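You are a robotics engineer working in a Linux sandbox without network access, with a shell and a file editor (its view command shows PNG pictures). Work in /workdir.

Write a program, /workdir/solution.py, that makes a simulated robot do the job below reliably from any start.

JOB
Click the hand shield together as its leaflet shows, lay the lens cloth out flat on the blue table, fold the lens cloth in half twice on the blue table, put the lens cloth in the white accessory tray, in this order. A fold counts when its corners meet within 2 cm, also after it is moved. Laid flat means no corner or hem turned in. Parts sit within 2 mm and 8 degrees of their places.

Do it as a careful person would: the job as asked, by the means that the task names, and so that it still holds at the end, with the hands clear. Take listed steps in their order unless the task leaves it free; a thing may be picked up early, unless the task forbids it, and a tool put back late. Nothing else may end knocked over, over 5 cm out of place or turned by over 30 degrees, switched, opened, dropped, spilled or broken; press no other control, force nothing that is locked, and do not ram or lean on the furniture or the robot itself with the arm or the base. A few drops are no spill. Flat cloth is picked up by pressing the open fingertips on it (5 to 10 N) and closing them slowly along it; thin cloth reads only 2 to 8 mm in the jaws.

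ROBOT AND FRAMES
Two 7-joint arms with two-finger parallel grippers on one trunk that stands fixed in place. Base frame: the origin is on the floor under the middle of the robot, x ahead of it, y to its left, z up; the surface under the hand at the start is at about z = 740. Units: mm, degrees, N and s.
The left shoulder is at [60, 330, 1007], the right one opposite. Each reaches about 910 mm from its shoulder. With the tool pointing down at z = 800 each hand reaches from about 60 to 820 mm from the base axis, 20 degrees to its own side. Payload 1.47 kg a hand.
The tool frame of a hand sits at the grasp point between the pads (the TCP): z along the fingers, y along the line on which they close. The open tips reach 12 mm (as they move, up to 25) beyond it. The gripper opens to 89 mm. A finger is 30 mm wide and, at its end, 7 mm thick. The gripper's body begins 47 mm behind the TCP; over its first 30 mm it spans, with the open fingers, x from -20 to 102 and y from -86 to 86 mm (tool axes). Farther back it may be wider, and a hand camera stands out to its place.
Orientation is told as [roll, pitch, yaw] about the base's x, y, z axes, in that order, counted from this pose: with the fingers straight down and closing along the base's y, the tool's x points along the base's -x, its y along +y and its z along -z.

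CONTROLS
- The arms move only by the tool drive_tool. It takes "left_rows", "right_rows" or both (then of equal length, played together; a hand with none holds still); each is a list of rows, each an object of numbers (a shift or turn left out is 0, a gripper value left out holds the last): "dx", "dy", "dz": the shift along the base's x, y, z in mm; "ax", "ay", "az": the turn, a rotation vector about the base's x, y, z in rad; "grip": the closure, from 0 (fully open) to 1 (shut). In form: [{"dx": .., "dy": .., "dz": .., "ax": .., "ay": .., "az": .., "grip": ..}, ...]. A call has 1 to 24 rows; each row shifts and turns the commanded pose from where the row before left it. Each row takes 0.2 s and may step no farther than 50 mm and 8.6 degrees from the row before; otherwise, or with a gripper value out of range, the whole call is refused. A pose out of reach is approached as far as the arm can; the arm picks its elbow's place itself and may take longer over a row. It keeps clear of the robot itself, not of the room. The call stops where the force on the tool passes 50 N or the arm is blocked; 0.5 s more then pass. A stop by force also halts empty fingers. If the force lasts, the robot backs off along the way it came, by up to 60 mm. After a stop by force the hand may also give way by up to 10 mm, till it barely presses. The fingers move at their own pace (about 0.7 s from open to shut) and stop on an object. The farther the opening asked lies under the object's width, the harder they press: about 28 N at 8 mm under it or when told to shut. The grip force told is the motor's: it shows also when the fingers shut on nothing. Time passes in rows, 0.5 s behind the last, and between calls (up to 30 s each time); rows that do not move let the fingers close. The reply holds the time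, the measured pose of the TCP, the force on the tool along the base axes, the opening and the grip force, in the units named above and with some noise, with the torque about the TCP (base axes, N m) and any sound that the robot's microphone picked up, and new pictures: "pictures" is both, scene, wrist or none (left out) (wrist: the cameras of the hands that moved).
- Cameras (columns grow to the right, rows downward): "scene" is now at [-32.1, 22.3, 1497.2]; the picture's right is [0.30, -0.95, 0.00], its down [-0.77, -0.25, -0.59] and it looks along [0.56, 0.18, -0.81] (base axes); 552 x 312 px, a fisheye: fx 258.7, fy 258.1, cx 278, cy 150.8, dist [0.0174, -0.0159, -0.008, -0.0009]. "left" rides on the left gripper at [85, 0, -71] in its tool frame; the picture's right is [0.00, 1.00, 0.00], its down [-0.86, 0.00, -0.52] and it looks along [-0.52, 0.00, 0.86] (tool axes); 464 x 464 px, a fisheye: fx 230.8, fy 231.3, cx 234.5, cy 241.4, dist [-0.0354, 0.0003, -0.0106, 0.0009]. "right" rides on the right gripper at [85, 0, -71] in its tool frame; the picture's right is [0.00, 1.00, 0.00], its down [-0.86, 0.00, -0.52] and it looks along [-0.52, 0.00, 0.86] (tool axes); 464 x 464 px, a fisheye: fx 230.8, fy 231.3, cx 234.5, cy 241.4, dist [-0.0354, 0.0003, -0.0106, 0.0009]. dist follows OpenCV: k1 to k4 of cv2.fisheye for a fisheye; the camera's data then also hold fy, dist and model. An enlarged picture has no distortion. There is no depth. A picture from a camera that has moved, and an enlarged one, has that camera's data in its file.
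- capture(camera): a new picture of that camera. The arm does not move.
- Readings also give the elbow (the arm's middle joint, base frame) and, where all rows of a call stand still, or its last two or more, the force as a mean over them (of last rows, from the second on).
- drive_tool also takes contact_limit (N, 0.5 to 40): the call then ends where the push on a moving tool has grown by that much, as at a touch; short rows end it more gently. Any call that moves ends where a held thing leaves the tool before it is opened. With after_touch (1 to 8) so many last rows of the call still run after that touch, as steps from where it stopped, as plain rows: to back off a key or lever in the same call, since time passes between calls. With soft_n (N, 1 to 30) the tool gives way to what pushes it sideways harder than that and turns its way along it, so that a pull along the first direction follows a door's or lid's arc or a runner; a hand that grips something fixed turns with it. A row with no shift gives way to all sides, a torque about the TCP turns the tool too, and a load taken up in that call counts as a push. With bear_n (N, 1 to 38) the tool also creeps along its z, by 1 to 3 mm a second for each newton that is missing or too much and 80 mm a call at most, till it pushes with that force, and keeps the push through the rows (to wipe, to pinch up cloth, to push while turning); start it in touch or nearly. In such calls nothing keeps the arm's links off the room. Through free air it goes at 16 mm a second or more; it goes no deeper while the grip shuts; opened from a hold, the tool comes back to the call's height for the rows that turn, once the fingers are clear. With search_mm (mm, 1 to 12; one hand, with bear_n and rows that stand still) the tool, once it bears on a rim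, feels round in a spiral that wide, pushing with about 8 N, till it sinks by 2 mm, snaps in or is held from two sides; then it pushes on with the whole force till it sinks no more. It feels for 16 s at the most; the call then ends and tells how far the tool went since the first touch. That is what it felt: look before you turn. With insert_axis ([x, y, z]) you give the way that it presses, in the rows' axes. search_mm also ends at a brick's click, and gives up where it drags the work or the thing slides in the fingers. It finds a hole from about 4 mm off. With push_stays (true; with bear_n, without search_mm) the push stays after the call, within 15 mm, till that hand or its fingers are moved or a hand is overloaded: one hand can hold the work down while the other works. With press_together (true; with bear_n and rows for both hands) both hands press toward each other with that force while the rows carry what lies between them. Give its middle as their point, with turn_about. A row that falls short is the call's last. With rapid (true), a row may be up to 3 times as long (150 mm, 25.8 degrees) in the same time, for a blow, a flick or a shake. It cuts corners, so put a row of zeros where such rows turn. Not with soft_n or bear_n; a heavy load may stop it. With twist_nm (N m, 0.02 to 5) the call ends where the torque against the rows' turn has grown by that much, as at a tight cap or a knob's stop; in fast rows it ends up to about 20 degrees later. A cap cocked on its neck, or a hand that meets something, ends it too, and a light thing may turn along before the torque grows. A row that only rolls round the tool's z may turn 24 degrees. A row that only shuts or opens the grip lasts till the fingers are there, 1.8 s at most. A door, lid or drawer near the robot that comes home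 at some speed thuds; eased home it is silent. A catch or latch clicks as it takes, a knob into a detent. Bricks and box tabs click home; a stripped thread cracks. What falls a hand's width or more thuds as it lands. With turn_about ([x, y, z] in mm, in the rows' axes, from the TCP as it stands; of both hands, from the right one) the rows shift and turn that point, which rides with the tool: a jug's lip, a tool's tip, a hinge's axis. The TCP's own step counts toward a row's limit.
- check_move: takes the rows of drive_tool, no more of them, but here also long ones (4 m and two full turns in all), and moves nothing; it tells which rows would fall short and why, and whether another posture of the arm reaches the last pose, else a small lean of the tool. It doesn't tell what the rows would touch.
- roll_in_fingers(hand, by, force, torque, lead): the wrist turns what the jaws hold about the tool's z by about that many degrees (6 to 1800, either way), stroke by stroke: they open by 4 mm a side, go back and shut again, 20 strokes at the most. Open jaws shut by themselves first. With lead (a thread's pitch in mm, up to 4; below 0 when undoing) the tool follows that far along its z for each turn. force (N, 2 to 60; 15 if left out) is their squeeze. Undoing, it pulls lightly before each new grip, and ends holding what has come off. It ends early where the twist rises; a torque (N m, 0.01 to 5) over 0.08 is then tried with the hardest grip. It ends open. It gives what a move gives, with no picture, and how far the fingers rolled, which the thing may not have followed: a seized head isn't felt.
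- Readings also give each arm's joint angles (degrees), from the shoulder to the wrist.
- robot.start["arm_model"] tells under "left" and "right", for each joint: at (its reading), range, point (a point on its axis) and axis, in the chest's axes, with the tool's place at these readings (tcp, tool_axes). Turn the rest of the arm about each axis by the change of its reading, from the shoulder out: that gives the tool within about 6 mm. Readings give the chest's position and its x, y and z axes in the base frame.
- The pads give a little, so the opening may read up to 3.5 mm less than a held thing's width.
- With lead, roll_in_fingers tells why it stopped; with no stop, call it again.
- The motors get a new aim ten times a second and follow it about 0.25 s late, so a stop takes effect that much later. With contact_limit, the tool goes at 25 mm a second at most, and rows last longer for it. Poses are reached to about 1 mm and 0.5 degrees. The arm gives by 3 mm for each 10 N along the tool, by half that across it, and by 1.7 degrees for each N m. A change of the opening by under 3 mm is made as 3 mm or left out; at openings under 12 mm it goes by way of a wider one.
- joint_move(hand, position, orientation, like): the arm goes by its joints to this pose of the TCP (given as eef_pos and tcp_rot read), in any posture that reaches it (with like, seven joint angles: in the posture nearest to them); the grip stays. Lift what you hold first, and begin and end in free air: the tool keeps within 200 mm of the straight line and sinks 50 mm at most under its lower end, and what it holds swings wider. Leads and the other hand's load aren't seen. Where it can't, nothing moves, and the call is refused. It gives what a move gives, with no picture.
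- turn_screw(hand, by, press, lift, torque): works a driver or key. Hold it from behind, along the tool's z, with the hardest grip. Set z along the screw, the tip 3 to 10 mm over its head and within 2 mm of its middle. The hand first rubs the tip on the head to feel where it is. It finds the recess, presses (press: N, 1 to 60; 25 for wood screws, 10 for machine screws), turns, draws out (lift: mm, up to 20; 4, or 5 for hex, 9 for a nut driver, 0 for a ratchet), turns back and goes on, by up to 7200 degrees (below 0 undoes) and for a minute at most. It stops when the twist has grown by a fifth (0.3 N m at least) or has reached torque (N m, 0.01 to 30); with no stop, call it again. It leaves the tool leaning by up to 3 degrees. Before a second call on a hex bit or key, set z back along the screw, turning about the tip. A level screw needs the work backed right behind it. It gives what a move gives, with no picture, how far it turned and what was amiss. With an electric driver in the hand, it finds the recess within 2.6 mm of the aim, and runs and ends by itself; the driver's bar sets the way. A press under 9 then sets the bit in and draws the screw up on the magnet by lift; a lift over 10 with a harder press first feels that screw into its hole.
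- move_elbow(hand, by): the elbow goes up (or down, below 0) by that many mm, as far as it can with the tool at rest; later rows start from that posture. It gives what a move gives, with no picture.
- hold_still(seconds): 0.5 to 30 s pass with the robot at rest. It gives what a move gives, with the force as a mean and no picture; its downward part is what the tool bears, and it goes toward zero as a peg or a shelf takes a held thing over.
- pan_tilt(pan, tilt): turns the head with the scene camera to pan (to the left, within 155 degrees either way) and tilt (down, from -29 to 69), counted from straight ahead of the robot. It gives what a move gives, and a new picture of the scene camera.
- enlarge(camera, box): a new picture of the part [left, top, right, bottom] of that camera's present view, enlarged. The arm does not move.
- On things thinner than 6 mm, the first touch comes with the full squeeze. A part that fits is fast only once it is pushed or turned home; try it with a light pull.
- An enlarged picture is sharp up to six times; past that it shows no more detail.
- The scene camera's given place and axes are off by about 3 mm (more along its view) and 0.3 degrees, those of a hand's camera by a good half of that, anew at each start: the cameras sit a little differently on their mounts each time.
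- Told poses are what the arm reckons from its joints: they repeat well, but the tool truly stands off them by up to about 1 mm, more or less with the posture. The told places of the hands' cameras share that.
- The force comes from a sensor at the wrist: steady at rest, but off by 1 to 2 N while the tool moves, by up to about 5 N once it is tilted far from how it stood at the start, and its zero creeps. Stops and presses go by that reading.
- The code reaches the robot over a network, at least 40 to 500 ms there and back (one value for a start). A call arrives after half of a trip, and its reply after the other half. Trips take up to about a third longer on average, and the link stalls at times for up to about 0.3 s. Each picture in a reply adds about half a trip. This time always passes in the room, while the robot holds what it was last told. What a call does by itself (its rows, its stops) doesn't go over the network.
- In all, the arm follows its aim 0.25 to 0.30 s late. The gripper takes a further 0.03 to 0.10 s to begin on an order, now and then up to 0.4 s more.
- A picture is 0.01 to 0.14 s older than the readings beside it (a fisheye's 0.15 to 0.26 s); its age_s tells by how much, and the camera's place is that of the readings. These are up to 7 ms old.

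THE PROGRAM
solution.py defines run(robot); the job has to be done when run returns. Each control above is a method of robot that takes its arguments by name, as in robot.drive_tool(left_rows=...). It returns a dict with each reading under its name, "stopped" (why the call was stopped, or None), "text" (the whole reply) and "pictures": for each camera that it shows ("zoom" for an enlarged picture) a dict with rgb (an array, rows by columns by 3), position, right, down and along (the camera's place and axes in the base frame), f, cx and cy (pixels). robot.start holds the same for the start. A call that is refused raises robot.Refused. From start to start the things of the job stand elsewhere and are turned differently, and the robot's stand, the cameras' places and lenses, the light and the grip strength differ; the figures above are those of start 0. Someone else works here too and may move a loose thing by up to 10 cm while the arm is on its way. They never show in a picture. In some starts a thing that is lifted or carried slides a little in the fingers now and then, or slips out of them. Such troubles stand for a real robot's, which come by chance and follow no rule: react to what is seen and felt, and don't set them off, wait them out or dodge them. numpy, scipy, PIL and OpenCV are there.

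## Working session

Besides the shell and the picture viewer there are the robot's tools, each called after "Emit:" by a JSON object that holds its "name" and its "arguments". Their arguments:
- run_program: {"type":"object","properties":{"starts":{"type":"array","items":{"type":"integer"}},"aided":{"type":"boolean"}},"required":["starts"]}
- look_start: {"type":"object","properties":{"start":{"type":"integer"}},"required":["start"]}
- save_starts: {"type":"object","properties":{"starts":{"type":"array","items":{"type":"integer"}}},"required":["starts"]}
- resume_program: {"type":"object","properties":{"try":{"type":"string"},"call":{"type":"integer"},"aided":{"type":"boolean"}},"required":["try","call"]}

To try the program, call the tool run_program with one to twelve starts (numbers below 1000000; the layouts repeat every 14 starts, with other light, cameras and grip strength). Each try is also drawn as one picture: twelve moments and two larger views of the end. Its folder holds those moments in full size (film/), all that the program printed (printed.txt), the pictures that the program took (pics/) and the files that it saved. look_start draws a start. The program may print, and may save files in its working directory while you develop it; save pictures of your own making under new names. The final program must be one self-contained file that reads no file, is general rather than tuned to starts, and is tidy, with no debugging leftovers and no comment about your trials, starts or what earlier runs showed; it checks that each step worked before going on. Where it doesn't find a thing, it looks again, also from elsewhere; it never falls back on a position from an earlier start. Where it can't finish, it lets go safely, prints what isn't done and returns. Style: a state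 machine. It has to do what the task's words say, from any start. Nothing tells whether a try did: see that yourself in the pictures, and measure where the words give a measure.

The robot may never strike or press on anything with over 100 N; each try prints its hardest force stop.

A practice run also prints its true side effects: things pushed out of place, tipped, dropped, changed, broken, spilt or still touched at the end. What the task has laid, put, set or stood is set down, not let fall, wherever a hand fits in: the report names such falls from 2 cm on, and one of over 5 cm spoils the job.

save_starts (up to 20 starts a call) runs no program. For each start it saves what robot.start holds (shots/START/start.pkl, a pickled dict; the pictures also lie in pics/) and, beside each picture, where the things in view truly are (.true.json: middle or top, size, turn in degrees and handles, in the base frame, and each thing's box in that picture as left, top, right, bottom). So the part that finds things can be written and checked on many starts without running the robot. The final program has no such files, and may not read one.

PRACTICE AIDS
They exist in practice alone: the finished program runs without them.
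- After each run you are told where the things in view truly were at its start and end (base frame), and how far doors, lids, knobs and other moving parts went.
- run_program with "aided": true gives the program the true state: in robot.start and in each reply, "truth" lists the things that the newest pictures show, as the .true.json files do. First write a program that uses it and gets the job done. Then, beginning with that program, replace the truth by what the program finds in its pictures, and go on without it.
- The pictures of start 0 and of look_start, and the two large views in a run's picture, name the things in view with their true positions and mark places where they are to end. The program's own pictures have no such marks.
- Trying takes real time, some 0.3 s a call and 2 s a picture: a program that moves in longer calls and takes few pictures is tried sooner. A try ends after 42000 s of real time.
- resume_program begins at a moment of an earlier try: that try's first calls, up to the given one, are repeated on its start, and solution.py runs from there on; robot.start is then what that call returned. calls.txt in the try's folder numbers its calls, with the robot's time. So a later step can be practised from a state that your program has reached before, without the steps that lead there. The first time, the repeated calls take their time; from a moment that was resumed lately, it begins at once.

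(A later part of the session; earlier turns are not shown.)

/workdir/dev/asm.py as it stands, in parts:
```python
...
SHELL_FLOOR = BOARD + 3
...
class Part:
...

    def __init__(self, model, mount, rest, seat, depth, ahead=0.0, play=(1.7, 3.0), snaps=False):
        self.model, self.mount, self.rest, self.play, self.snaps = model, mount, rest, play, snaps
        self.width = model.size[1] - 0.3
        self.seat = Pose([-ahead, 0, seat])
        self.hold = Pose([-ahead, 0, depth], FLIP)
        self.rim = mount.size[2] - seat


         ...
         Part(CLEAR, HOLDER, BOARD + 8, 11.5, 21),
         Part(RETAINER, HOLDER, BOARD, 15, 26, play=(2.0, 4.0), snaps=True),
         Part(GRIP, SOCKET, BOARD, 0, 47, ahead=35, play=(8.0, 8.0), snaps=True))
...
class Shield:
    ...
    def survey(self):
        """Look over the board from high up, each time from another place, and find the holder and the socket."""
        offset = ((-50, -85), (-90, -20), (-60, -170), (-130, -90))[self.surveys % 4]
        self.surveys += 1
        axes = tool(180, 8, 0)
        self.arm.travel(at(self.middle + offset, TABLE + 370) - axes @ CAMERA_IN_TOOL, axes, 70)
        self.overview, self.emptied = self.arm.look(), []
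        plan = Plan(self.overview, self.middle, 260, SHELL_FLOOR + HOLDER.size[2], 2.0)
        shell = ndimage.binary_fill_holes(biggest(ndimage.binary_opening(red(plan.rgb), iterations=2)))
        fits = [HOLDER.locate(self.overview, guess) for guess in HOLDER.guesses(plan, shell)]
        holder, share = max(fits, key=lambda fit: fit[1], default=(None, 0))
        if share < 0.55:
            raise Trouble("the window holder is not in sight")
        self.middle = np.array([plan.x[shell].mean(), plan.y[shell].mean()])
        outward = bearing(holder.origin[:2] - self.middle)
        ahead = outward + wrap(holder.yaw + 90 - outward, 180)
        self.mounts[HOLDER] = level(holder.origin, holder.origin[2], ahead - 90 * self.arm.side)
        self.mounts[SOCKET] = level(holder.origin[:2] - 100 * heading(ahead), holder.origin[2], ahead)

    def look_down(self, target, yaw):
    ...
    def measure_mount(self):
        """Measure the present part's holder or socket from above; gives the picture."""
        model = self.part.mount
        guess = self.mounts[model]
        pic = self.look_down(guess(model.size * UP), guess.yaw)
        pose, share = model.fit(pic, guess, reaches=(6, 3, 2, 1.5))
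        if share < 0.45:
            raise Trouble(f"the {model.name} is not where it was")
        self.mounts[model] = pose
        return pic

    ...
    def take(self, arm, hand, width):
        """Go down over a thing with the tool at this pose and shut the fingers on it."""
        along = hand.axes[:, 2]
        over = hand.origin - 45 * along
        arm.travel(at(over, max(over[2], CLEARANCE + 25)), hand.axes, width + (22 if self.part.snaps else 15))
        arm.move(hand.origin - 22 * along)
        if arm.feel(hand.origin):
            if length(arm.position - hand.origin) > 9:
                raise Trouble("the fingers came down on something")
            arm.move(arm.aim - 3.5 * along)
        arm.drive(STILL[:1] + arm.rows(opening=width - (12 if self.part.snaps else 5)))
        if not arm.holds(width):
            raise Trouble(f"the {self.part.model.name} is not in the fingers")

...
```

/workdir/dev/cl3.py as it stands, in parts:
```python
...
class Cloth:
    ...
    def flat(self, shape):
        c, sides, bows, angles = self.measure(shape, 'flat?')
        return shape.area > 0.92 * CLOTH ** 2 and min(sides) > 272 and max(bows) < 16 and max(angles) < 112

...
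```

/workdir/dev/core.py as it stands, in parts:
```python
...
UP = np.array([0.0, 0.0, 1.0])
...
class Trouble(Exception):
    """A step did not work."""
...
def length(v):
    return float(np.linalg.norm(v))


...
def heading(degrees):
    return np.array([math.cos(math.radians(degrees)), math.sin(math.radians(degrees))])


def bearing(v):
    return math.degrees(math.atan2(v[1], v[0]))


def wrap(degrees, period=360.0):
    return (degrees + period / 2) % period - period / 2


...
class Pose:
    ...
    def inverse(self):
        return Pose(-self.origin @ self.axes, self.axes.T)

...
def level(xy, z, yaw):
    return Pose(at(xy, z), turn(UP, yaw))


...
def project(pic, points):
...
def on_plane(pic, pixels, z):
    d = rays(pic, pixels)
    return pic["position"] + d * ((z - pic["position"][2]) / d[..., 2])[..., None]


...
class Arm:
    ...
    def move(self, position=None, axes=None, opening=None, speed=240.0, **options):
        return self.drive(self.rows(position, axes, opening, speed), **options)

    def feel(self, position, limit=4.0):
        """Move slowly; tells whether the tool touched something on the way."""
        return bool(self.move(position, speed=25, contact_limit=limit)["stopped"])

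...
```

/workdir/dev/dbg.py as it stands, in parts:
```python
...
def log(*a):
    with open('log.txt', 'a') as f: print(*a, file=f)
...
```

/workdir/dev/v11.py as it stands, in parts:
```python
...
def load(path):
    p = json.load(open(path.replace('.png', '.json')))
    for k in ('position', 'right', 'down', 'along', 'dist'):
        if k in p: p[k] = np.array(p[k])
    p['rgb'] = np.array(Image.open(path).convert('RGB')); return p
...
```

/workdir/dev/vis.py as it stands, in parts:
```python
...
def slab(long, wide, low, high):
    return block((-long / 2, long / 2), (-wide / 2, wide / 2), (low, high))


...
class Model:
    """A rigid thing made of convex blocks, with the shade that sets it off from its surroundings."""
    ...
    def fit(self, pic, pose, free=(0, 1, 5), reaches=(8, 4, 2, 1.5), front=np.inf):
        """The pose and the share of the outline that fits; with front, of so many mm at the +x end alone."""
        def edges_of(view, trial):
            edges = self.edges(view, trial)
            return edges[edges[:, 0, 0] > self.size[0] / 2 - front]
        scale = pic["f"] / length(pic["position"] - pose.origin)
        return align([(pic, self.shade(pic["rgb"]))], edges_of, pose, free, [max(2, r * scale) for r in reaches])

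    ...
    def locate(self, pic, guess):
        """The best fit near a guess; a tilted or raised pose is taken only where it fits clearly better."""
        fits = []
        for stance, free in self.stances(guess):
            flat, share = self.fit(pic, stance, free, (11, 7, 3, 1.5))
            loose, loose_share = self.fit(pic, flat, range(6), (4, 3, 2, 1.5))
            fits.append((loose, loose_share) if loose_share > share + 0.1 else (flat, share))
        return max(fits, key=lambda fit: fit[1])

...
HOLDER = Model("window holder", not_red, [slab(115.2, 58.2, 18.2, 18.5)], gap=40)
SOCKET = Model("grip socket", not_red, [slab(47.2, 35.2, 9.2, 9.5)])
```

```bash
cd /workdir; cat > dev/v14.py <<'E'
from v11 import *
FULL = Model("window holder", not_red, [slab(116, 59, 0, 18.5)], gap=40)
ims=[]
for run in sorted(glob.glob('/workdir/runs/026_start*')):
    for f in sorted(glob.glob(run + '/p_*.pkl')):
        pic, P, R, w, T = pickle.load(open(f, 'rb')); tag = f.split('/')[-1][2:-4]
        if 'survey' in tag or 'mount' in tag:
            sh = [t for t in T if t['name'].startswith('hand sh') or 'shell' in t['name']]
            if not sh: print(tag, [t['name'] for t in T]); continue
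            c = np.array(sh[0]['centre']); t = c + [46, 0, -13]
            out = []
            for m in (HOLDER, FULL):
                p, s = m.fit(pic, level(t+[2,2,0], 753, 91), reaches=(8,4,2,1.5)); out.append('%s yaw %.1f s %.2f' % (np.round(p.origin - t, 1)[:2], p.yaw, s))
            print(run[-2:], tag, *out, sep=' | ')
E
cd dev; python v14.py; python -c "
import pickle
T=pickle.load(open('/workdir/runs/026_start42/p_001_survey.pkl','rb'))[4]
print([t['name'] for t in T])"
```

```text
42 | 001_survey | [0.6 0.4] yaw 90.1 s 0.79 | [1.1 1.1] yaw 90.0 s 0.96
42 | 002_measure_mount | [ 0.1 -0.6] yaw 89.8 s 1.00 | [ 0.1 -0.6] yaw 89.8 s 1.00
42 | 003_survey | [0.7 0.7] yaw 90.0 s 0.74 | [1.2 0.8] yaw 89.7 s 0.99
42 | 004_measure_mount | [ 0.3 -0.5] yaw 89.8 s 1.00 | [ 0.3 -0.5] yaw 89.8 s 1.00
42 | 008_survey | [-0.9  0.4] yaw 88.9 s 0.81 | [2. 6.] yaw 89.5 s 0.77
42 | 009_measure_mount | [ 0.4 -0.5] yaw 89.9 s 1.00 | [ 0.4 -0.4] yaw 89.8 s 1.00
42 | 013_measure_mount | [ 0.4 -0.2] yaw 89.8 s 0.55 | [ 0.  -0.6] yaw 89.7 s 0.55
42 | 014_survey | [ 0.5 -2.7] yaw 89.9 s 0.49 | [ 2.7 -0.5] yaw 89.7 s 0.92
42 | 015_measure_mount | [ 0.4 -0.2] yaw 89.8 s 0.55 | [-0.  -0.6] yaw 89.8 s 0.55
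42 | 016_survey | [-2.3  0.1] yaw 89.5 s 0.56 | [ 0.6 -0.5] yaw 89.7 s 0.94
42 | 017_measure_mount | [ 0.6 -0.4] yaw 89.7 s 0.55 | [ 0.2 -0.8] yaw 89.7 s 0.55
46 | 001_survey | [-2.8 -0.8] yaw 89.7 s 0.73 | [0.1 0.4] yaw 90.1 s 0.96
46 | 002_measure_mount | [ 0.4 -1.2] yaw 89.6 s 1.00 | [ 0.4 -1.1] yaw 89.6 s 1.00
46 | 006_survey | [-4.9 -0.9] yaw 89.6 s 0.68 | [ 0.2 -0.9] yaw 89.6 s 0.98
46 | 007_measure_mount | [ 0.4 -1.1] yaw 89.6 s 1.00 | [ 0.4 -1. ] yaw 89.6 s 1.00
46 | 011_survey | [-2.3 -1.2] yaw 88.6 s 0.81 | [0.9 4. ] yaw 89.1 s 0.74
46 | 012_measure_mount | [ 0.5 -1.4] yaw 89.6 s 1.00 | [ 0.5 -1.4] yaw 89.6 s 1.00
46 | 014_survey | [-7.2 -1.6] yaw 89.5 s 0.63 | [ 0.3 -1.2] yaw 90.0 s 0.81
46 | 015_measure_mount | [ 0.3 -1.5] yaw 89.7 s 0.82 | [ 0.5 -1.5] yaw 90.1 s 0.87
46 | 016_survey | [-1.9 -0.9] yaw 89.4 s 0.76 | [ 1.4 -0.4] yaw 90.9 s 0.90
46 | 017_measure_mount | [ 0.5 -1.5] yaw 89.6 s 0.83 | [ 0.7 -1.5] yaw 89.8 s 0.88
49 | 001_survey | [-0.6  0.3] yaw 89.8 s 0.75 | [2.1 1.5] yaw 89.9 s 1.00
49 | 002_measure_mount | [-0.1 -0.1] yaw 89.8 s 1.00 | [-0.   0.1] yaw 89.9 s 1.00
49 | 006_survey | [-2.6  0.8] yaw 90.0 s 0.70 | [2.4 0.9] yaw 90.0 s 1.00
49 | 007_measure_mount | [-0.  -0.2] yaw 90.0 s 0.95 | [0.1 0.1] yaw 89.9 s 1.00
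49 | 011_measure_mount | [0. 0.] yaw 90.0 s 1.00 | [0.1 0.2] yaw 89.9 s 1.00
49 | 014_survey | [0.2 0.1] yaw 89.7 s 0.92 | [2.2 4.7] yaw 88.2 s 0.50
49 | 015_measure_mount | [ 0.1 -0. ] yaw 89.9 s 1.00 | [0.1 0.1] yaw 90.0 s 0.99
49 | 019_measure_mount | [0.9 0. ] yaw 90.1 s 0.95 | [1.1 0.3] yaw 90.1 s 1.00
49 | 020_survey | [1.3 0.9] yaw 90.1 s 0.73 | [2.4 2.6] yaw 90.3 s 0.80
49 | 021_measure_mount | [0.6 0.6] yaw 90.0 s 1.00 | [0.6 0.7] yaw 90.0 s 1.00
49 | 023_survey | [0.5 1.2] yaw 89.9 s 0.99 | [3.1 3.1] yaw 89.7 s 0.62
49 | 024_measure_mount | [0.7 0.2] yaw 90.0 s 0.98 | [0.8 0.4] yaw 90.0 s 1.00
52 | 001_survey | [0.5 0.1] yaw 90.3 s 0.82 | [1.9 0.8] yaw 90.3 s 0.93
52 | 002_measure_mount | [ 1.2 -0.3] yaw 89.8 s 1.00 | [ 1.2 -0.3] yaw 89.9 s 1.00
52 | 006_survey | [-2.2 -0. ] yaw 89.4 s 0.71 | [ 2.5 -0.1] yaw 89.4 s 0.95
52 | 007_measure_mount | [ 1.3 -0.3] yaw 89.8 s 1.00 | [ 1.4 -0.4] yaw 89.8 s 1.00
52 | 011_survey | [-0.4 -2. ] yaw 89.0 s 0.76 | [2.1 3. ] yaw 89.6 s 0.79
52 | 012_measure_mount | [ 1.2 -0.4] yaw 89.8 s 1.00 | [ 1.2 -0.3] yaw 89.8 s 1.00
52 | 014_survey | [ 1.  -0.5] yaw 90.2 s 0.72 | [2.  0.4] yaw 89.7 s 0.96
52 | 015_measure_mount | [ 1.2 -0.3] yaw 89.8 s 1.00 | [ 1.2 -0.3] yaw 89.8 s 1.00
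52 | 019_survey | [ 1.3 -0.6] yaw 90.0 s 0.74 | [1.6 0.5] yaw 90.1 s 0.95
52 | 020_measure_mount | [ 1.1 -0.4] yaw 89.8 s 1.00 | [ 1.1 -0.4] yaw 89.8 s 1.00
['clear cover glass', 'dark green filter glass', 'clear cover glass', 'yellow glass retainer', 'black shield grip', 'lens cloth', 'blue table', 'white accessory tray', 'short kitting board', 'hand shield']
```

```bash
cd /workdir; cat > dev/lg.sh <<'E'
#!/bin/bash
# compact log: lg.sh RUNDIR [from] [to]
sed 's/ J\[[-0-9,]*\]//g; s/ T\[[-0-9.,]*\]//g; s/ leaflet[^ ]*//; s/stopped in row \([0-9]*\) ([a-z]* hand): the force on the tool changed.*/TOUCH\1/' /workdir/runs/$1/log.txt | sed -n "${2:-1},${3:-100000}p" | cut -c1-${W:-230}
E
chmod +x dev/lg.sh; dev/lg.sh 026_start49 | sed 's/ r \[3[23][0-9.]*,-4[78][^w]*w88.8.0..//' | awk '/008_find/{p=1} p' | head -90
```

```text
  pic 008_find cover[691,-187,759]y-90t0 green[610,-188,759]y-90t0 cover[530,-188,759]y-90t0 glass[446,-244,756]y113t0 shield[434,5,771]y0t0 shield[604,8,766]y-90t0
    locate clear cover glass [ 691.  -187.2  762.1] yaw 90.2 tilt 1.1 share 1.00
== PICK_PART
t58.1 r [689.2,-186.6,825.7] [1.3,0.0,-89.6] F[-0.1,-0.2,-0.2] w66.5/0.1  
t59.3 r [690.2,-187.8,802.9] [1.3,0.0,-89.6] F[-0.1,0.0,-0.3] w66.5/0.0  
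t61.0 r [690.5,-187.0,780.7] [1.3,0.0,-89.6] F[0.2,-0.2,0.0] w66.5/0.0  
t63.2 r [690.4,-187.0,780.4] [1.3,0.0,-89.6] F[0.1,0.1,0.0] w50.9/16.2  
== LINE_UP
t64.4 r [690.5,-187.3,820.0] [1.3,0.0,-89.6] F[0.1,0.0,-0.5] w50.9/16.9  
t66.6 r [650.3,9.8,820.2] [0.3,0.2,-89.8] F[0.2,-0.4,-0.1] w50.9/16.7  
  pic 009_size_up cover[650,9,799]y-90t1 green[610,-188,759]y-90t0 cover[530,-188,759]y-90t0 glass[446,-244,756]y113t0 shield[434,5,771]y0t0 shield[604,8,766]y-90t0
    fit clear cover glass [650.3   9.3 799.5] yaw 90.2 moved [-0.58  0.16  0.26] [ 0.  0. -0.] share 0.95
t68.1 r [650.9,9.9,811.6] [0.3,0.2,-89.8] F[0.1,0.1,-0.4] w50.9/17.0  
t69.3 r [650.9,10.1,801.9] [0.3,0.2,-89.8] F[0.3,0.2,-0.1] w50.9/16.8  
t70.5 r [650.8,10.1,801.7] [0.3,0.2,-89.8] F[0.2,-0.2,0.0] w50.9/16.7  
  pic 010_line_up cover[650,10,781]y-90t1 green[610,-188,759]y-90t0 cover[530,-188,759]y-90t0 glass[446,-244,756]y113t0 shield[434,5,771]y0t0 shield[604,8,766]y-90t0
    fit window holder [651.3   8.4 758. ] yaw 90.0 moved [-0.91 -0.81  0.  ] [0. 0. 0.] share 0.80
    fit clear cover glass [650.8   8.4 781. ] yaw 90.2 moved [-1.19  0.    0.  ] [0. 0. 0.] share 0.90
t72.2 r [651.0,10.2,801.7] [-0.3,-0.2,-90.3] F[-0.2,0.1,0.0] w50.9/16.5  
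t74.2 l [330.0,480.0,1020.0] [-0.2,0.0,-180.0] F[0.1,0.3,0.0] w88.8/0.1 r [651.3,10.4,795.8] [0.0,0.0,-90.3] F[-1.0,-1.1,2.4] w50.9/16.9  
t75.6 r [651.3,10.6,801.6] [-0.1,-0.1,-90.3] F[0.2,-0.4,-0.3] w50.9/16.9  
t77.0 r [651.0,9.7,802.4] [-0.1,-0.1,-89.8] F[-0.2,-0.3,-0.3] w50.9/16.2  
t78.4 l [330.2,480.0,1020.0] [-0.2,0.0,180.0] F[0.1,0.1,0.1] w88.8/0.1 r [652.0,8.8,802.1] [0.0,0.4,-90.3] F[0.0,-0.2,-0.1] w50.9/17.0  
t79.8 r [651.0,9.1,801.8] [-0.1,-0.1,-89.8] F[0.1,0.0,-0.2] w50.9/17.3  
t81.8 r [651.3,9.1,795.5] [0.0,0.0,-89.8] F[0.2,-0.3,2.0] w50.9/16.6  
t83.1 r [650.9,9.0,801.5] [0.0,0.0,-89.8] F[0.3,-0.2,-0.3] w50.9/16.5  
t85.1 r [651.5,9.3,795.8] [0.1,0.1,-89.9] F[1.2,-0.4,1.9] w50.9/16.6  
t86.5 r [651.2,9.2,801.4] [0.0,0.0,-89.8] F[0.0,-0.3,-0.2] w50.9/16.5  
t87.9 r [650.1,8.6,802.6] [0.0,0.0,-89.8] F[0.1,-0.3,-0.2] w50.9/16.6  
t89.8 r [650.4,8.8,795.4] [0.0,0.0,-89.8] F[0.0,0.0,0.1] w50.9/16.9  
== SEAT_PART
t91.2 r [650.7,8.9,781.9] [0.2,0.0,-89.9] F[0.0,-0.6,1.4] w50.9/16.5  
t92.8 r [650.3,8.7,842.1] [0.1,0.0,-89.9] F[0.0,0.0,-0.1] w63.1/0.2  
== CHECK_PART
t94.4 r [651.0,-76.2,864.0] [0.1,0.0,-89.9] F[-0.1,-0.3,0.2] w63.1/0.0  
  pic 011_measure_mount cover[650,9,760]y-90t0 green[610,-188,759]y-90t0 cover[530,-188,759]y-90t0 glass[446,-244,756]y113t0 shield[434,5,771]y0t0 shield[604,8,766]y-90t0
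    fit window holder [650.2   9.5 758. ] yaw 90.7 moved [1.13 1.07 0.  ] [0.  0.  0.7] share 0.49
    fit clear cover glass [650.3   9.4 763.5] yaw 89.9 moved [-0.1  -0.08  0.  ] [ 0.   0.  -0.8] share 0.74
== FIND_PART
    locate dark green filter glass [ 611.1 -187.3  759.5] yaw 89.6 tilt 0.0 share 1.00
    locate dark green filter glass [632.9   6.8 789.2] yaw 91.6 tilt 21.6 share 0.75
    locate dark green filter glass [ 530.9 -193.6  743.8] yaw 89.3 tilt 8.0 share 0.97
    locate dark green filter glass [688.1  53.4 708.4] yaw -2.4 tilt 6.4 share 0.68
t97.6 r [610.6,-271.5,846.9] [0.3,0.1,-90.3] F[0.1,-0.1,0.0] w63.1/0.1  
  pic 012_find cover[650,9,760]y-90t0 green[610,-188,759]y-90t0 cover[530,-188,759]y-90t0 glass[446,-244,756]y113t0 shield[434,5,771]y0t0 shield[604,8,766]y-90t0
    locate dark green filter glass [ 610.  -188.2  759.5] yaw 90.0 tilt 0.0 share 0.80
== PICK_PART
t99.5 l [330.1,480.3,1019.9] [-0.2,0.0,-180.0] F[0.2,0.4,-0.2] w88.8/0.1 r [609.8,-187.6,823.2] [0.2,0.2,-89.9] F[0.0,-0.4,0.1] w66.5/0.0  
t100.5 l [330.2,480.0,1019.9] [-0.2,0.0,180.0] F[0.1,0.2,0.0] w88.8/0.1 r [609.9,-188.2,800.0] [0.2,0.2,-90.0] F[0.0,-0.1,0.4] w66.5/0.1  
t102.3 r [610.1,-187.4,778.1] [0.2,0.2,-89.9] F[0.0,-0.1,0.5] w66.5/0.1  
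t103.9 r [610.5,-187.4,778.4] [0.4,0.2,-89.9] F[0.1,-0.3,2.2] w50.9/18.3  
== LINE_UP
t105.3 r [610.3,-188.2,819.6] [0.2,0.2,-89.9] F[0.1,-0.3,0.1] w50.9/18.4  
t107.4 r [649.6,9.9,819.4] [0.1,0.1,-89.4] F[-0.1,-0.2,0.0] w50.9/18.8  
  pic 013_size_up cover[650,9,760]y-90t0 green[649,9,801]y-89t0 cover[530,-188,759]y-90t0 glass[446,-244,756]y113t0 shield[434,5,771]y0t0 shield[604,8,766]y-90t0
    fit dark green filter glass [649.6   7.7 799.2] yaw 90.6 moved [-2.28  0.1   0.81] [ 0.   0.2 -0. ] share 0.93
!! the part has slid in the fingers
t108.8 r [649.9,9.9,821.1] [0.1,0.1,-89.4] F[-0.1,-0.3,-0.3] w50.9/18.7  
t111.0 r [610.9,-186.3,821.4] [-0.2,0.3,-89.9] F[0.0,-0.3,0.1] w50.9/18.9  
t112.1 r [610.7,-186.1,794.0] [-0.2,0.3,-89.9] F[0.1,0.1,0.2] w50.9/19.5  
t113.9 r [610.5,-185.8,778.4] [0.2,0.2,-89.8] F[0.1,0.0,0.6] w50.9/18.2 TOUCH5
t115.5 l [330.4,480.0,1019.9] [-0.2,-0.1,180.0] F[0.4,-0.1,0.0] w88.8/0.1 r [610.5,-186.4,842.9] [0.2,0.2,-89.9] F[0.1,-0.3,-0.3] w62.9/0.1  
t116.9 r [610.8,-186.4,842.9] [0.2,0.2,-89.9] F[0.1,0.0,0.0] w62.9/0.0  
== SURVEY
t120.2 l [329.8,479.9,1020.0] [-0.2,0.0,180.0] F[0.0,0.3,0.1] w88.8/0.1 r [476.2,-161.9,1027.6] [0.0,7.9,179.9] F[0.1,-0.1,0.0] w70.1/0.1  
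  pic 014_survey cover[650,9,760]y-90t0 green[610,-186,759]y-90t0 cover[530,-188,759]y-90t0 glass[446,-244,756]y113t0 shield[434,5,771]y0t0 shield[604,8,766]y-90t0
    locate window holder [650.2   8.1 762.2] yaw 89.8 tilt 0.0 share 0.92
    locate window holder [678.2  36.2 762.2] yaw -1.2 tilt 0.0 share 0.36
    locate window holder [649.6 -18.4 762.2] yaw 90.1 tilt 0.0 share 0.54
t124.3 l [330.0,479.9,1020.1] [-0.2,0.0,180.0] F[0.1,0.2,-0.1] w88.8/0.0 r [650.5,-77.3,860.6] [-0.2,0.1,-90.4] F[0.2,-0.2,0.0] w70.1/0.1  
  pic 015_measure_mount cover[650,9,760]y-90t0 green[610,-186,759]y-90t0 cover[530,-188,759]y-90t0 glass[446,-244,756]y113t0 shield[434,5,771]y0t0 shield[604,8,766]y-90t0
    fit window holder [650.1   7.9 753. ] yaw 89.9 moved [-0.18  0.09  0.  ] [0.  0.  0.2] share 1.00
    fit dark green filter glass [651.6   1.3 761.5] yaw 89.8 moved [-6.69 -1.48  0.  ] [ 0.   0.  -0.2] share 0.42
== FIND_PART
    locate dark green filter glass [ 611.2 -185.8  759.5] yaw 90.2 tilt 0.0 share 1.00
    locate dark green filter glass [ 530.4 -187.8  754.7] yaw 90.0 tilt 9.8 share 0.97
    locate dark green filter glass [637.4  -9.7 810.9] yaw 87.5 tilt 9.2 share 0.82
    locate dark green filter glass [551.7 -18.  748.9] yaw 89.8 tilt 6.1 share 0.53
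t127.6 l [330.1,479.7,1020.0] [-0.2,0.0,180.0] F[0.2,0.1,-0.2] w88.8/0.0 r [611.8,-271.1,848.3] [-0.1,0.0,-90.0] F[0.2,-0.3,0.2] w70.1/0.1  
  pic 016_find cover[650,9,760]y-90t0 green[610,-186,759]y-90t0 cover[530,-188,759]y-90t0 glass[446,-244,756]y113t0 shield[434,5,771]y0t0 shield[604,8,766]y-90t0
    locate dark green filter glass [ 610.1 -186.5  759.5] yaw 90.1 tilt 0.0 share 0.79
== PICK_PART
t129.6 l [329.7,480.0,1020.0] [-0.2,0.0,-180.0] F[0.1,0.1,-0.1] w88.8/0.2 r [610.1,-186.7,823.7] [-0.1,0.0,-90.0] F[-0.3,-0.4,0.3] w66.0/0.1  
t130.6 l [329.9,479.7,1020.0] [-0.2,0.0,180.0] F[0.2,0.0,0.0] w88.8/0.1 r [610.7,-187.1,802.0] [-0.1,0.0,-90.0] F[0.2,-0.1,-0.1] w66.0/0.0  
t132.4 r [610.2,-186.7,779.1] [-0.2,0.0,-90.0] F[-0.2,-0.3,0.4] w66.0/0.1  
t134.5 r [610.2,-186.6,779.6] [-0.1,0.0,-90.0] F[-0.1,-0.7,0.3] w50.9/16.4  
== LINE_UP
t135.7 r [610.1,-186.9,821.1] [-0.1,0.0,-90.0] F[-0.3,-0.3,-0.3] w50.9/0.2  
t137.9 r [650.1,8.1,821.4] [-0.1,0.0,-90.0] F[-0.2,-0.5,0.0] w50.9/16.4  
  pic 017_size_up cover[650,9,760]y-90t0 green[650,8,801]y-90t0 cover[530,-188,759]y-90t0 glass[446,-244,756]y113t0 shield[434,5,771]y0t0 shield[604,8,766]y-90t0
```

```bash
cd /workdir; dev/lg.sh 026_start52 | sed 's/ r \[3[23][0-9.]*,-4[78][^w]*w88.8.0..//' | grep -B14 -A3 "passed its" | head -50;  dev/lg.sh 026_start46 | grep -B14 -A6 "left the tool" | head -50
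```

```text
    fit window holder [598.7 202.6 767.1] yaw -90.2 moved [-3.42  2.35  0.  ] [0.  0.  0.9] share 0.46
    fit clear cover glass [598.1 205.2 772.6] yaw -90.2 moved [-2.6 -0.6  0. ] [ 0.   0.  -0.1] share 0.41
== FIND_PART
    locate clear cover glass [481.5  11.9 775. ] yaw 89.3 tilt 8.5 share 0.97
    locate clear cover glass [638.5   8.2 768.5] yaw 89.7 tilt 4.8 share 0.98
    locate clear cover glass [562.1  11.3 752.6] yaw 89.4 tilt 7.2 share 0.99
    locate clear cover glass [501.3 182.  749. ] yaw 90.2 tilt 6.6 share 0.61
t92.5 l [638.2,93.5,857.6] [0.0,-0.1,89.7] F[0.3,-0.6,-0.3] w70.1/0.1  
  pic 013_find cover[641,8,759]y-91t0 green[560,12,759]y-90t0 cover[480,12,759]y-90t0 glass[355,-69,753]y83t8 shield[374,258,764]y21t90 shield[554,208,766]y-90t0
    locate clear cover glass [642.    7.7 762.1] yaw 89.2 tilt 0.7 share 1.00
== PICK_PART
t94.2 l [640.5,7.3,826.8] [-0.5,-0.4,89.4] F[0.1,-0.5,-0.6] w66.0/0.2  
t95.0 l [641.1,7.5,805.2] [-0.5,-0.4,89.4] F[0.2,-0.3,-0.3] w66.0/0.0  
t96.6 l [640.8,7.6,781.6] [-0.5,-0.5,89.4] F[0.1,-0.4,-0.5] w66.0/0.0  
t98.1 l [641.8,6.8,785.0] [-0.7,-0.3,89.4] F[0.1,-0.5,2.7] w43.7/0.3 stopped in row 2 (left hand): the force on the tool passed its limit a 
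!! stopped in row 2 (left hand): the force on the tool passed its limit at 50 N (the readings are from after the stop); the commanded pose is now the measured one
t99.5 l [641.1,7.6,839.5] [-0.4,-0.4,89.4] F[0.0,-0.6,-1.1] w55.7/0.0  
t100.7 l [641.2,7.6,840.6] [-0.5,-0.4,89.4] F[0.6,-0.6,-0.3] w55.7/0.0  
== SURVEY
  pic 009_size_up cover[649,56,800]y-89t1 green[610,-138,759]y-90t0 cover[530,-138,759]y-90t0 glass[412,-225,753]y81t7 shield[434,55,771]y0t0 shield[604,58,766]y-90t0
    fit clear cover glass [648.9  55.3 799.8] yaw 90.8 moved [-0.8  -0.07  0.29] [ 0.  -0.1  0. ] share 0.92
t60.6 l [330.1,480.1,1019.9] [0.2,0.0,179.9] F[0.0,0.2,-0.2] w88.8/0.1 r [649.3,56.9,811.8] [0.0,0.0,-89.2] F[0.1,0.5,0.2] w51.1/16.7  
t61.6 r [649.3,56.8,802.2] [0.0,0.0,-89.2] F[0.0,0.3,0.0] w51.1/17.1  
t62.6 r [649.2,56.7,801.8] [0.0,0.0,-89.2] F[0.0,0.4,-0.2] w51.1/17.0  
  pic 010_line_up cover[649,57,781]y-89t1 green[610,-138,759]y-90t0 cover[530,-138,759]y-90t0 glass[412,-225,753]y81t7 shield[434,55,771]y0t0 shield[604,58,766]y-90t0
    fit window holder [649.7  58.2 758.3] yaw 90.5 moved [2.76 0.62 0.  ] [0. 0. 0.] share 0.57
    fit clear cover glass [649.3  55.9 781.1] yaw 90.8 moved [-0.03 -0.    0.  ] [0. 0. 0.] share 1.00
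t64.0 r [649.4,58.8,802.6] [0.0,0.0,-89.7] F[0.1,0.3,-0.1] w50.9/16.5  
t65.8 r [649.4,58.7,795.1] [0.0,0.0,-89.7] F[-0.2,0.6,0.6] w50.9/17.1  
== SEAT_PART
t66.8 r [649.7,58.7,795.2] [0.0,-0.1,-89.7] F[0.2,-0.1,0.5] w50.9/17.2 TOUCH2
!! the clear cover glass jams
t67.8 r [649.3,58.7,821.5] [0.0,0.0,-89.7] F[0.0,0.4,0.2] w50.9/16.8  
t69.7 l [330.3,479.8,1019.9] [0.2,0.0,179.9] F[-0.1,0.1,-0.3] w88.8/0.0 r [691.0,-139.4,821.2] [0.0,-0.6,-90.5] F[0.1,0.8,0.2] w46.3/0.1 stopped in row 7 (right hand): the held thing left the tool; the comma 
!! again stopped in row 7 (right hand): the held thing left the tool; the commanded pose is now the measured one
t71.1 r [690.5,-139.6,843.7] [0.0,-0.5,-90.5] F[-0.4,0.3,0.3] w58.3/0.1  
t72.3 r [690.3,-139.5,843.3] [0.0,-0.5,-90.5] F[-0.1,0.3,0.0] w58.3/0.0  
== SURVEY
t75.5 r [472.7,-113.2,1027.9] [0.0,8.3,-179.9] F[0.2,0.2,0.1] w70.3/0.1  
  pic 011_survey cover[691,-118,759]y-91t0 green[610,-138,759]y-90t0 cover[530,-138,759]y-90t0 glass[412,-225,753]y81t7 shield[434,55,771]y0t0 shield[604,58,766]y-90t0
    locate window holder [644.9  50.3 775.6] yaw 88.4 tilt 3.8 share 0.97
--
    locate clear cover glass [ 529.9 -137.9  773.8] yaw 89.6 tilt 8.3 share 0.98
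    locate clear cover glass [ 686.6 -118.9  768.2] yaw 88.6 tilt 3.5 share 0.98
    locate clear cover glass [ 609.1 -138.6  759.5] yaw 89.6 tilt 0.0 share 0.96
    locate clear cover glass [642.9  58.  763.3] yaw 92.9 tilt 23.2 share 0.81
t82.0 l [330.0,480.1,1019.9] [0.2,0.0,179.9] F[-0.1,0.1,-0.2] w88.8/0.1 r [685.2,-203.9,857.7] [0.1,0.0,-91.4] F[0.0,0.5,0.3] w70.3/0.0  
  pic 013_find cover[691,-118,759]y-91t0 green[610,-138,759]y-90t0 cover[530,-138,759]y-90t0 glass[412,-225,753]y81t7 shield[434,55,771]y0t0 shield[604,58,766]y-90t0
    locate clear cover glass [ 691.3 -119.7  761.5] yaw 88.2 tilt 0.5 share 1.00
== PICK_PART
t83.8 l [329.8,480.2,1019.9] [0.2,0.0,179.9] F[0.0,0.1,-0.2] w88.8/0.1 r [691.7,-118.7,825.7] [0.1,-0.5,-91.7] F[0.2,0.3,-0.2] w66.5/0.1  
t84.8 l [329.9,480.0,1019.9] [0.2,0.0,179.9] F[-0.1,0.1,-0.3] w88.8/0.1 r [691.4,-119.1,802.5] [0.0,-0.5,-91.7] F[0.0,0.6,0.1] w66.5/0.1  
t86.4 r [692.2,-118.7,781.0] [0.1,-0.5,-91.7] F[-0.2,0.1,0.4] w66.5/0.0  
t88.4 r [692.3,-118.8,780.9] [0.1,-0.5,-91.7] F[-0.1,0.2,0.4] w50.9/16.5  
== LINE_UP
t89.4 r [691.6,-118.8,821.0] [0.1,-0.4,-91.7] F[0.0,0.1,-0.5] w50.9/16.9  
t91.1 r [648.6,52.0,820.6] [0.2,0.1,-90.0] F[0.1,-0.1,0.0] w46.1/0.1 stopped in row 5 (right hand): the held thing left the tool; the comma 
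!! stopped in row 5 (right hand): the held thing left the tool; the commanded pose is now the measured one
t92.7 r [648.0,52.4,843.1] [0.2,0.1,-90.0] F[0.2,0.2,-0.1] w58.1/0.2  
t93.9 r [648.0,52.2,843.0] [0.2,0.1,-90.0] F[0.1,0.2,0.1] w58.1/0.1  
== SURVEY
t97.1 r [403.0,-29.1,1027.7] [0.0,8.1,180.0] F[0.1,0.1,0.2] w70.1/0.2  
  pic 014_survey cover[652,23,774]y-97t23 green[610,-138,759]y-90t0 cover[530,-138,759]y-90t0 glass[412,-225,753]y81t7 shield[434,55,771]y0t0 shield[604,58,766]y-90t0
    locate window holder [629.4  46.9 800.5] yaw 84.4 tilt 16.8 share 0.87
```

```bash
cd /workdir/dev; python - <<'E'
import re
s=open('vis.py').read()
s=s.replace('''        """The best fit near a guess; a tilted or raised pose is taken only where it fits clearly better."""
''','''        """The best fit near a guess; a clearly tilted or raised pose is taken only where it fits clearly better."""
''')
s=s.replace('''            fits.append((loose, loose_share) if loose_share > share + 0.1 else (flat, share))
''','''            change = flat.inverse() @ loose
            differs = loose_share > share + 0.1 and (change.tilt > 3 or length(change.origin) > 6)
            fits.append((loose if differs else flat, max(share, loose_share)))
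''')
open('vis.py','w').write(s)
s=open('asm.py').read()
s=s.replace('''        outward = bearing(holder.origin[:2] - self.middle)
        ahead = outward + wrap(holder.yaw + 90 - outward, 180)
        self.mounts[HOLDER] = level(holder.origin, holder.origin[2], ahead - 90 * self.arm.side)
        self.mounts[SOCKET] = level(holder.origin[:2] - 100 * heading(ahead), holder.origin[2], ahead)
''','''        centre = on_plane(self.overview, project(self.overview, holder(HOLDER.size * UP)), plan.z)[:2]
        outward = bearing(centre - self.middle)
        ahead = outward + wrap(holder.yaw + 90 - outward, 180)
        self.mounts[HOLDER] = level(centre, SHELL_FLOOR, ahead - 90 * self.arm.side)
        self.mounts[SOCKET] = level(centre - 100 * heading(ahead), SHELL_FLOOR, ahead)
''')
s=s.replace("if share < 0.55:\n            raise Trouble(\"the window holder is not in sight\")","if share < 0.7:\n            raise Trouble(\"the window holder is not in sight\")")
s=s.replace("model.fit(pic, guess, reaches=(6, 3, 2, 1.5))","model.fit(pic, guess)")
s=s.replace('''        arm.move(hand.origin - 22 * along)
        if arm.feel(hand.origin):''','''        if arm.feel(hand.origin):''')
s=s.replace("play=(1.7, 3.0)","play=(2.8, 3.0)").replace("play=(2.0, 4.0)","play=(2.8, 4.0)")
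open('asm.py','w').write(s)
E
grep -n "locate" dbg.py | head; ./mk.sh asm.py top_asm.py; cat mk.sh; python -c "import sys; sys.path.insert(0,'/workdir'); import solution"
```

```text
44:    if inspect.stack()[1].function != 'locate':
48:_loc = Model.locate
50:    p, s = _loc(self, pic, guess); log('    locate', self.name, np.round(p(self.size * UP / 2), 1), 'yaw %.1f tilt %.1f share %.2f' % (p.yaw, p.tilt, s)); return p, s
51:Model.locate = _lc
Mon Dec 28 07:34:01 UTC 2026
#!/bin/bash
cd /workdir/dev; cat core.py vis.py dbg.py "$@" > ../solution.py; python3 -m py_compile ../solution.py; date
```

Emit:
{"name": "run_program", "arguments": {"starts": [42,52,46,49,44,53], "aided": true}}

```text
start 42: the program ran to its end; ended at 143 s after 97 calls; force stops 0; side effects: none; picture: runs/027_start42/film.png
truly, at the start (base frame, mm): clear cover glass middle [640.0, 12.0, 759.0], turned -90.0 degrees; dark green filter glass middle [560.0, 12.0, 759.0], turned -90.0 degrees; clear cover glass middle [480.0, 12.0, 759.0], turned -90.0 degrees; yellow glass retainer middle [360.0, -14.0, 756.0], turned 65.0 degrees; black shield grip middle [346.0, 214.0, 762.0], turned 180.0 degrees; lens cloth middle [489.0, 511.0, 760.0], its own corners [[486.0, 614.0, 741.0], [547.0, 531.0, 741.0], [427.0, 400.0, 741.0], [446.0, 423.0, 780.0]], 22% lying open; blue table top [670.0, 490.0, 740.0], turned -90.0 degrees; white accessory tray top [519.0, 743.0, 744.0], turned -71.0 degrees; hand shield middle [554.0, 208.0, 766.0], turned -90.0 degrees; short kitting board middle [520.0, 130.0, 749.0], turned -90.0 degrees; shield leaflet middle [833.0, 427.0, 873.0], turned -97.0 degrees
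truly, at the end (base frame, mm): clear cover glass middle [601.0, 208.0, 760.0], turned -90.0 degrees; dark green filter glass middle [600.0, 208.0, 763.0], turned -90.0 degrees; clear cover glass middle [480.0, 12.0, 759.0], turned -90.0 degrees; yellow glass retainer middle [360.0, -14.0, 756.0], turned 65.0 degrees; black shield grip middle [346.0, 214.0, 762.0], turned 180.0 degrees; lens cloth middle [489.0, 511.0, 760.0], its own corners [[486.0, 614.0, 741.0], [547.0, 531.0, 741.0], [427.0, 400.0, 741.0], [446.0, 423.0, 780.0]], 22% lying open; blue table top [670.0, 490.0, 740.0], turned -90.0 degrees; white accessory tray top [519.0, 743.0, 744.0], turned -71.0 degrees; hand shield middle [554.0, 208.0, 766.0], turned -90.0 degrees; short kitting board middle [520.0, 130.0, 749.0], turned -90.0 degrees; shield leaflet middle [833.0, 427.0, 873.0], turned -97.0 degrees
CHECK_PART the part does not sit in its place
PICK_PART the dark green filter glass is not in the fingers
PICK_PART the dark green filter glass is not in the fingers
FIND_PART the dark green filter glass is not where it was
FIND_PART the dark green filter glass is not where it was
GIVE_UP 142.5

start 52: the program ran to its end; ended at 181 s after 136 calls; force stops 0; side effects: none; picture: runs/027_start52/film.png
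truly, at the start (base frame, mm): clear cover glass middle [640.0, 12.0, 759.0], turned -90.0 degrees; dark green filter glass middle [560.0, 12.0, 759.0], turned -90.0 degrees; clear cover glass middle [480.0, 12.0, 759.0], turned -90.0 degrees; yellow glass retainer middle [355.0, -69.0, 753.0], turned 83.0 degrees; black shield grip middle [374.0, 258.0, 764.0], turned 21.0 degrees; lens cloth middle [520.0, 543.0, 760.0], its own corners [[517.0, 641.0, 741.0], [579.0, 552.0, 741.0], [447.0, 447.0, 742.0], [474.0, 462.0, 744.0]], 26% lying open; blue table top [670.0, 490.0, 740.0], turned -90.0 degrees; white accessory tray top [512.0, 785.0, 744.0], turned -105.0 degrees; hand shield middle [554.0, 208.0, 766.0], turned -90.0 degrees; short kitting board middle [520.0, 130.0, 749.0], turned -90.0 degrees; shield leaflet middle [803.0, 402.0, 873.0], turned -91.0 degrees
truly, at the end (base frame, mm): clear cover glass middle [599.0, 207.0, 760.0], turned -90.0 degrees; dark green filter glass middle [560.0, 12.0, 759.0], turned -90.0 degrees; clear cover glass middle [481.0, 11.0, 759.0], turned -90.0 degrees; yellow glass retainer middle [355.0, -69.0, 753.0], turned 83.0 degrees; black shield grip middle [374.0, 258.0, 764.0], turned 22.0 degrees; lens cloth middle [520.0, 543.0, 760.0], its own corners [[517.0, 641.0, 741.0], [579.0, 552.0, 741.0], [447.0, 447.0, 742.0], [474.0, 462.0, 744.0]], 26% lying open; blue table top [670.0, 490.0, 740.0], turned -90.0 degrees; hand shield middle [553.0, 208.0, 766.0], turned -90.0 degrees; short kitting board middle [520.0, 130.0, 749.0], turned -90.0 degrees; shield leaflet middle [803.0, 402.0, 873.0], turned -91.0 degrees
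CHECK_PART the part does not sit in its place
SEAT_PART the clear cover glass jams
FIND_PART the clear cover glass is not where it was
SEAT_PART the clear cover glass jams
FIND_PART the clear cover glass is not where it was
GIVE_UP 180.6

start 46: the program ran to its end; ended at 138 s after 98 calls; force stops 0; side effects: none; picture: runs/027_start46/film.png
truly, at the start (base frame, mm): clear cover glass middle [690.0, -138.0, 759.0], turned -90.0 degrees; dark green filter glass middle [610.0, -138.0, 759.0], turned -90.0 degrees; clear cover glass middle [530.0, -138.0, 759.0], turned -90.0 degrees; yellow glass retainer middle [412.0, -225.0, 753.0], turned 81.0 degrees; black shield grip middle [434.0, 55.0, 771.0], turned 0.0 degrees; lens cloth middle [524.0, 328.0, 759.0], its own corners [[500.0, 421.0, 741.0], [573.0, 345.0, 741.0], [487.0, 219.0, 741.0], [482.0, 248.0, 741.0]], 19% lying open; blue table top [720.0, 340.0, 740.0], turned -90.0 degrees; white accessory tray top [551.0, 582.0, 744.0], turned -72.0 degrees; short kitting board middle [570.0, -20.0, 749.0], turned -90.0 degrees; hand shield middle [604.0, 58.0, 766.0], turned -90.0 degrees
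truly, at the end (base frame, mm): clear cover glass middle [649.0, 58.0, 760.0], turned -90.0 degrees; dark green filter glass middle [650.0, 58.0, 763.0], turned -90.0 degrees; clear cover glass middle [530.0, -138.0, 759.0], turned -90.0 degrees; yellow glass retainer middle [412.0, -225.0, 753.0], turned 81.0 degrees; black shield grip middle [434.0, 55.0, 771.0], turned 0.0 degrees; lens cloth middle [524.0, 328.0, 759.0], its own corners [[500.0, 421.0, 741.0], [573.0, 345.0, 741.0], [487.0, 219.0, 741.0], [482.0, 248.0, 741.0]], 19% lying open; blue table top [720.0, 340.0, 740.0], turned -90.0 degrees; white accessory tray top [551.0, 582.0, 744.0], turned -72.0 degrees; hand shield middle [603.0, 58.0, 766.0], turned -90.0 degrees; short kitting board middle [570.0, -20.0, 749.0], turned -90.0 degrees; shield leaflet middle [902.0, 272.0, 873.0], turned -93.0 degrees; white accessory tray middle [551.0, 582.0, 755.0], turned -72.0 degrees
LINE_UP stopped in row 6 (right hand): the held thing left the tool; the commanded pose is now the measured one
SEAT_PART the dark green filter glass jams
CHECK_PART the part does not sit in its place
PICK_PART the right hand does not reach [653.  61. 843.]
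PICK_PART the dark green filter glass is not in the fingers
GIVE_UP 137.7

start 49: the program ran to its end; ended at 152 s after 95 calls; force stops 0; side effects: none; picture: runs/027_start49/film.png
truly, at the start (base frame, mm): clear cover glass middle [690.0, -188.0, 759.0], turned -90.0 degrees; dark green filter glass middle [610.0, -188.0, 759.0], turned -90.0 degrees; clear cover glass middle [530.0, -188.0, 759.0], turned -90.0 degrees; yellow glass retainer middle [446.0, -244.0, 756.0], turned 113.0 degrees; black shield grip middle [434.0, 5.0, 771.0], turned 0.0 degrees; lens cloth middle [575.0, 262.0, 760.0], its own corners [[566.0, 359.0, 741.0], [634.0, 281.0, 743.0], [538.0, 159.0, 741.0], [574.0, 181.0, 760.0]], 19% lying open; blue table top [720.0, 290.0, 740.0], turned -90.0 degrees; white accessory tray top [634.0, 535.0, 744.0], turned -92.0 degrees; hand shield middle [604.0, 8.0, 766.0], turned -90.0 degrees; short kitting board middle [570.0, -70.0, 749.0], turned -90.0 degrees; shield leaflet middle [885.0, 170.0, 873.0], turned -81.0 degrees; white accessory tray middle [634.0, 535.0, 755.0], turned -92.0 degrees
truly, at the end (base frame, mm): clear cover glass middle [648.0, 8.0, 760.0], turned -90.0 degrees; dark green filter glass middle [610.0, -188.0, 759.0], turned -90.0 degrees; clear cover glass middle [547.0, -139.0, 769.0], turned -86.0 degrees; yellow glass retainer middle [446.0, -244.0, 756.0], turned 113.0 degrees; black shield grip middle [434.0, 5.0, 771.0], turned 0.0 degrees; lens cloth middle [575.0, 262.0, 760.0], its own corners [[566.0, 359.0, 741.0], [634.0, 281.0, 743.0], [538.0, 159.0, 741.0], [574.0, 181.0, 760.0]], 19% lying open; blue table top [720.0, 290.0, 740.0], turned -90.0 degrees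; white accessory tray top [634.0, 535.0, 744.0], turned -92.0 degrees; hand shield middle [602.0, 7.0, 766.0], turned -90.0 degrees; short kitting board middle [570.0, -70.0, 749.0], turned -90.0 degrees; shield leaflet middle [885.0, 170.0, 873.0], turned -81.0 degrees; white accessory tray middle [634.0, 535.0, 755.0], turned -92.0 degrees
CHECK_PART the part does not sit in its place
SEAT_PART the clear cover glass jams
PICK_PART the clear cover glass is not in the fingers
PICK_PART the clear cover glass is not in the fingers
PICK_PART the clear cover glass is not in the fingers
GIVE_UP 152.2

start 44: the program ran to its end; ended at 120 s after 92 calls; force stops 0; side effects: none; picture: runs/027_start44/film.png
truly, at the start (base frame, mm): clear cover glass middle [640.0, 12.0, 759.0], turned -90.0 degrees; dark green filter glass middle [560.0, 12.0, 759.0], turned -90.0 degrees; clear cover glass middle [480.0, 12.0, 759.0], turned -90.0 degrees; yellow glass retainer middle [383.0, -55.0, 756.0], turned 46.0 degrees; black shield grip middle [384.0, 205.0, 771.0], turned 0.0 degrees; lens cloth middle [461.0, 463.0, 760.0], its own corners [[434.0, 566.0, 741.0], [471.0, 438.0, 741.0], [422.0, 347.0, 741.0], [493.0, 382.0, 770.0]], 21% lying open; blue table top [670.0, 490.0, 740.0], turned -90.0 degrees; white accessory tray top [500.0, 763.0, 744.0], turned -86.0 degrees; short kitting board middle [520.0, 130.0, 749.0], turned -90.0 degrees; hand shield middle [554.0, 208.0, 766.0], turned -90.0 degrees
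truly, at the end (base frame, mm): clear cover glass middle [601.0, 208.0, 760.0], turned -90.0 degrees; dark green filter glass middle [600.0, 208.0, 763.0], turned -90.0 degrees; clear cover glass middle [480.0, 12.0, 759.0], turned -90.0 degrees; yellow glass retainer middle [383.0, -55.0, 756.0], turned 46.0 degrees; black shield grip middle [384.0, 205.0, 771.0], turned 0.0 degrees; lens cloth middle [461.0, 463.0, 760.0], its own corners [[434.0, 566.0, 741.0], [471.0, 438.0, 741.0], [422.0, 347.0, 741.0], [493.0, 382.0, 770.0]], 21% lying open; blue table top [670.0, 490.0, 740.0], turned -90.0 degrees; hand shield middle [554.0, 208.0, 766.0], turned -90.0 degrees; short kitting board middle [520.0, 130.0, 749.0], turned -90.0 degrees; shield leaflet middle [815.0, 456.0, 873.0], turned -87.0 degrees
FIND_PART the clear cover glass is not where it was
CHECK_PART the part does not sit in its place
FIND_PART the dark green filter glass is not where it was
FIND_PART the dark green filter glass is not where it was
FIND_PART the dark green filter glass is not where it was
GIVE_UP 120.4

start 53: the program ran to its end; ended at 171 s after 106 calls; force stops 0; side effects: none; picture: runs/027_start53/film.png
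truly, at the start (base frame, mm): clear cover glass middle [690.0, -188.0, 759.0], turned -90.0 degrees; dark green filter glass middle [610.0, -188.0, 759.0], turned -90.0 degrees; clear cover glass middle [530.0, -188.0, 759.0], turned -90.0 degrees; yellow glass retainer middle [419.0, -261.0, 755.0], turned -126.0 degrees; black shield grip middle [434.0, 5.0, 771.0], turned 0.0 degrees; lens cloth middle [609.0, 289.0, 760.0], its own corners [[601.0, 386.0, 741.0], [653.0, 289.0, 742.0], [552.0, 202.0, 742.0], [566.0, 228.0, 778.0]], 18% lying open; blue table top [720.0, 290.0, 740.0], turned -90.0 degrees; white accessory tray top [596.0, 521.0, 744.0], turned -103.0 degrees; short kitting board middle [570.0, -70.0, 749.0], turned -90.0 degrees; hand shield middle [604.0, 8.0, 766.0], turned -90.0 degrees
truly, at the end (base frame, mm): clear cover glass middle [651.0, 8.0, 760.0], turned -90.0 degrees; dark green filter glass middle [651.0, 8.0, 763.0], turned -90.0 degrees; clear cover glass middle [530.0, -187.0, 759.0], turned -90.0 degrees; yellow glass retainer middle [419.0, -261.0, 755.0], turned -126.0 degrees; black shield grip middle [434.0, 5.0, 771.0], turned 0.0 degrees; lens cloth middle [609.0, 289.0, 760.0], its own corners [[601.0, 386.0, 741.0], [653.0, 289.0, 742.0], [552.0, 202.0, 742.0], [566.0, 228.0, 778.0]], 18% lying open; blue table top [720.0, 290.0, 740.0], turned -90.0 degrees; white accessory tray top [596.0, 521.0, 744.0], turned -103.0 degrees; short kitting board middle [570.0, -70.0, 749.0], turned -90.0 degrees; hand shield middle [604.0, 8.0, 766.0], turned -90.0 degrees; white accessory tray middle [596.0, 521.0, 755.0], turned -103.0 degrees; shield leaflet middle [882.0, 244.0, 873.0], turned -96.0 degrees
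CHECK_PART the part does not sit in its place
SEAT_PART the clear cover glass jams
CHECK_PART the part does not sit in its place
FIND_PART the dark green filter glass is not where it was
FIND_PART the dark green filter glass is not where it was
GIVE_UP 171.2
```

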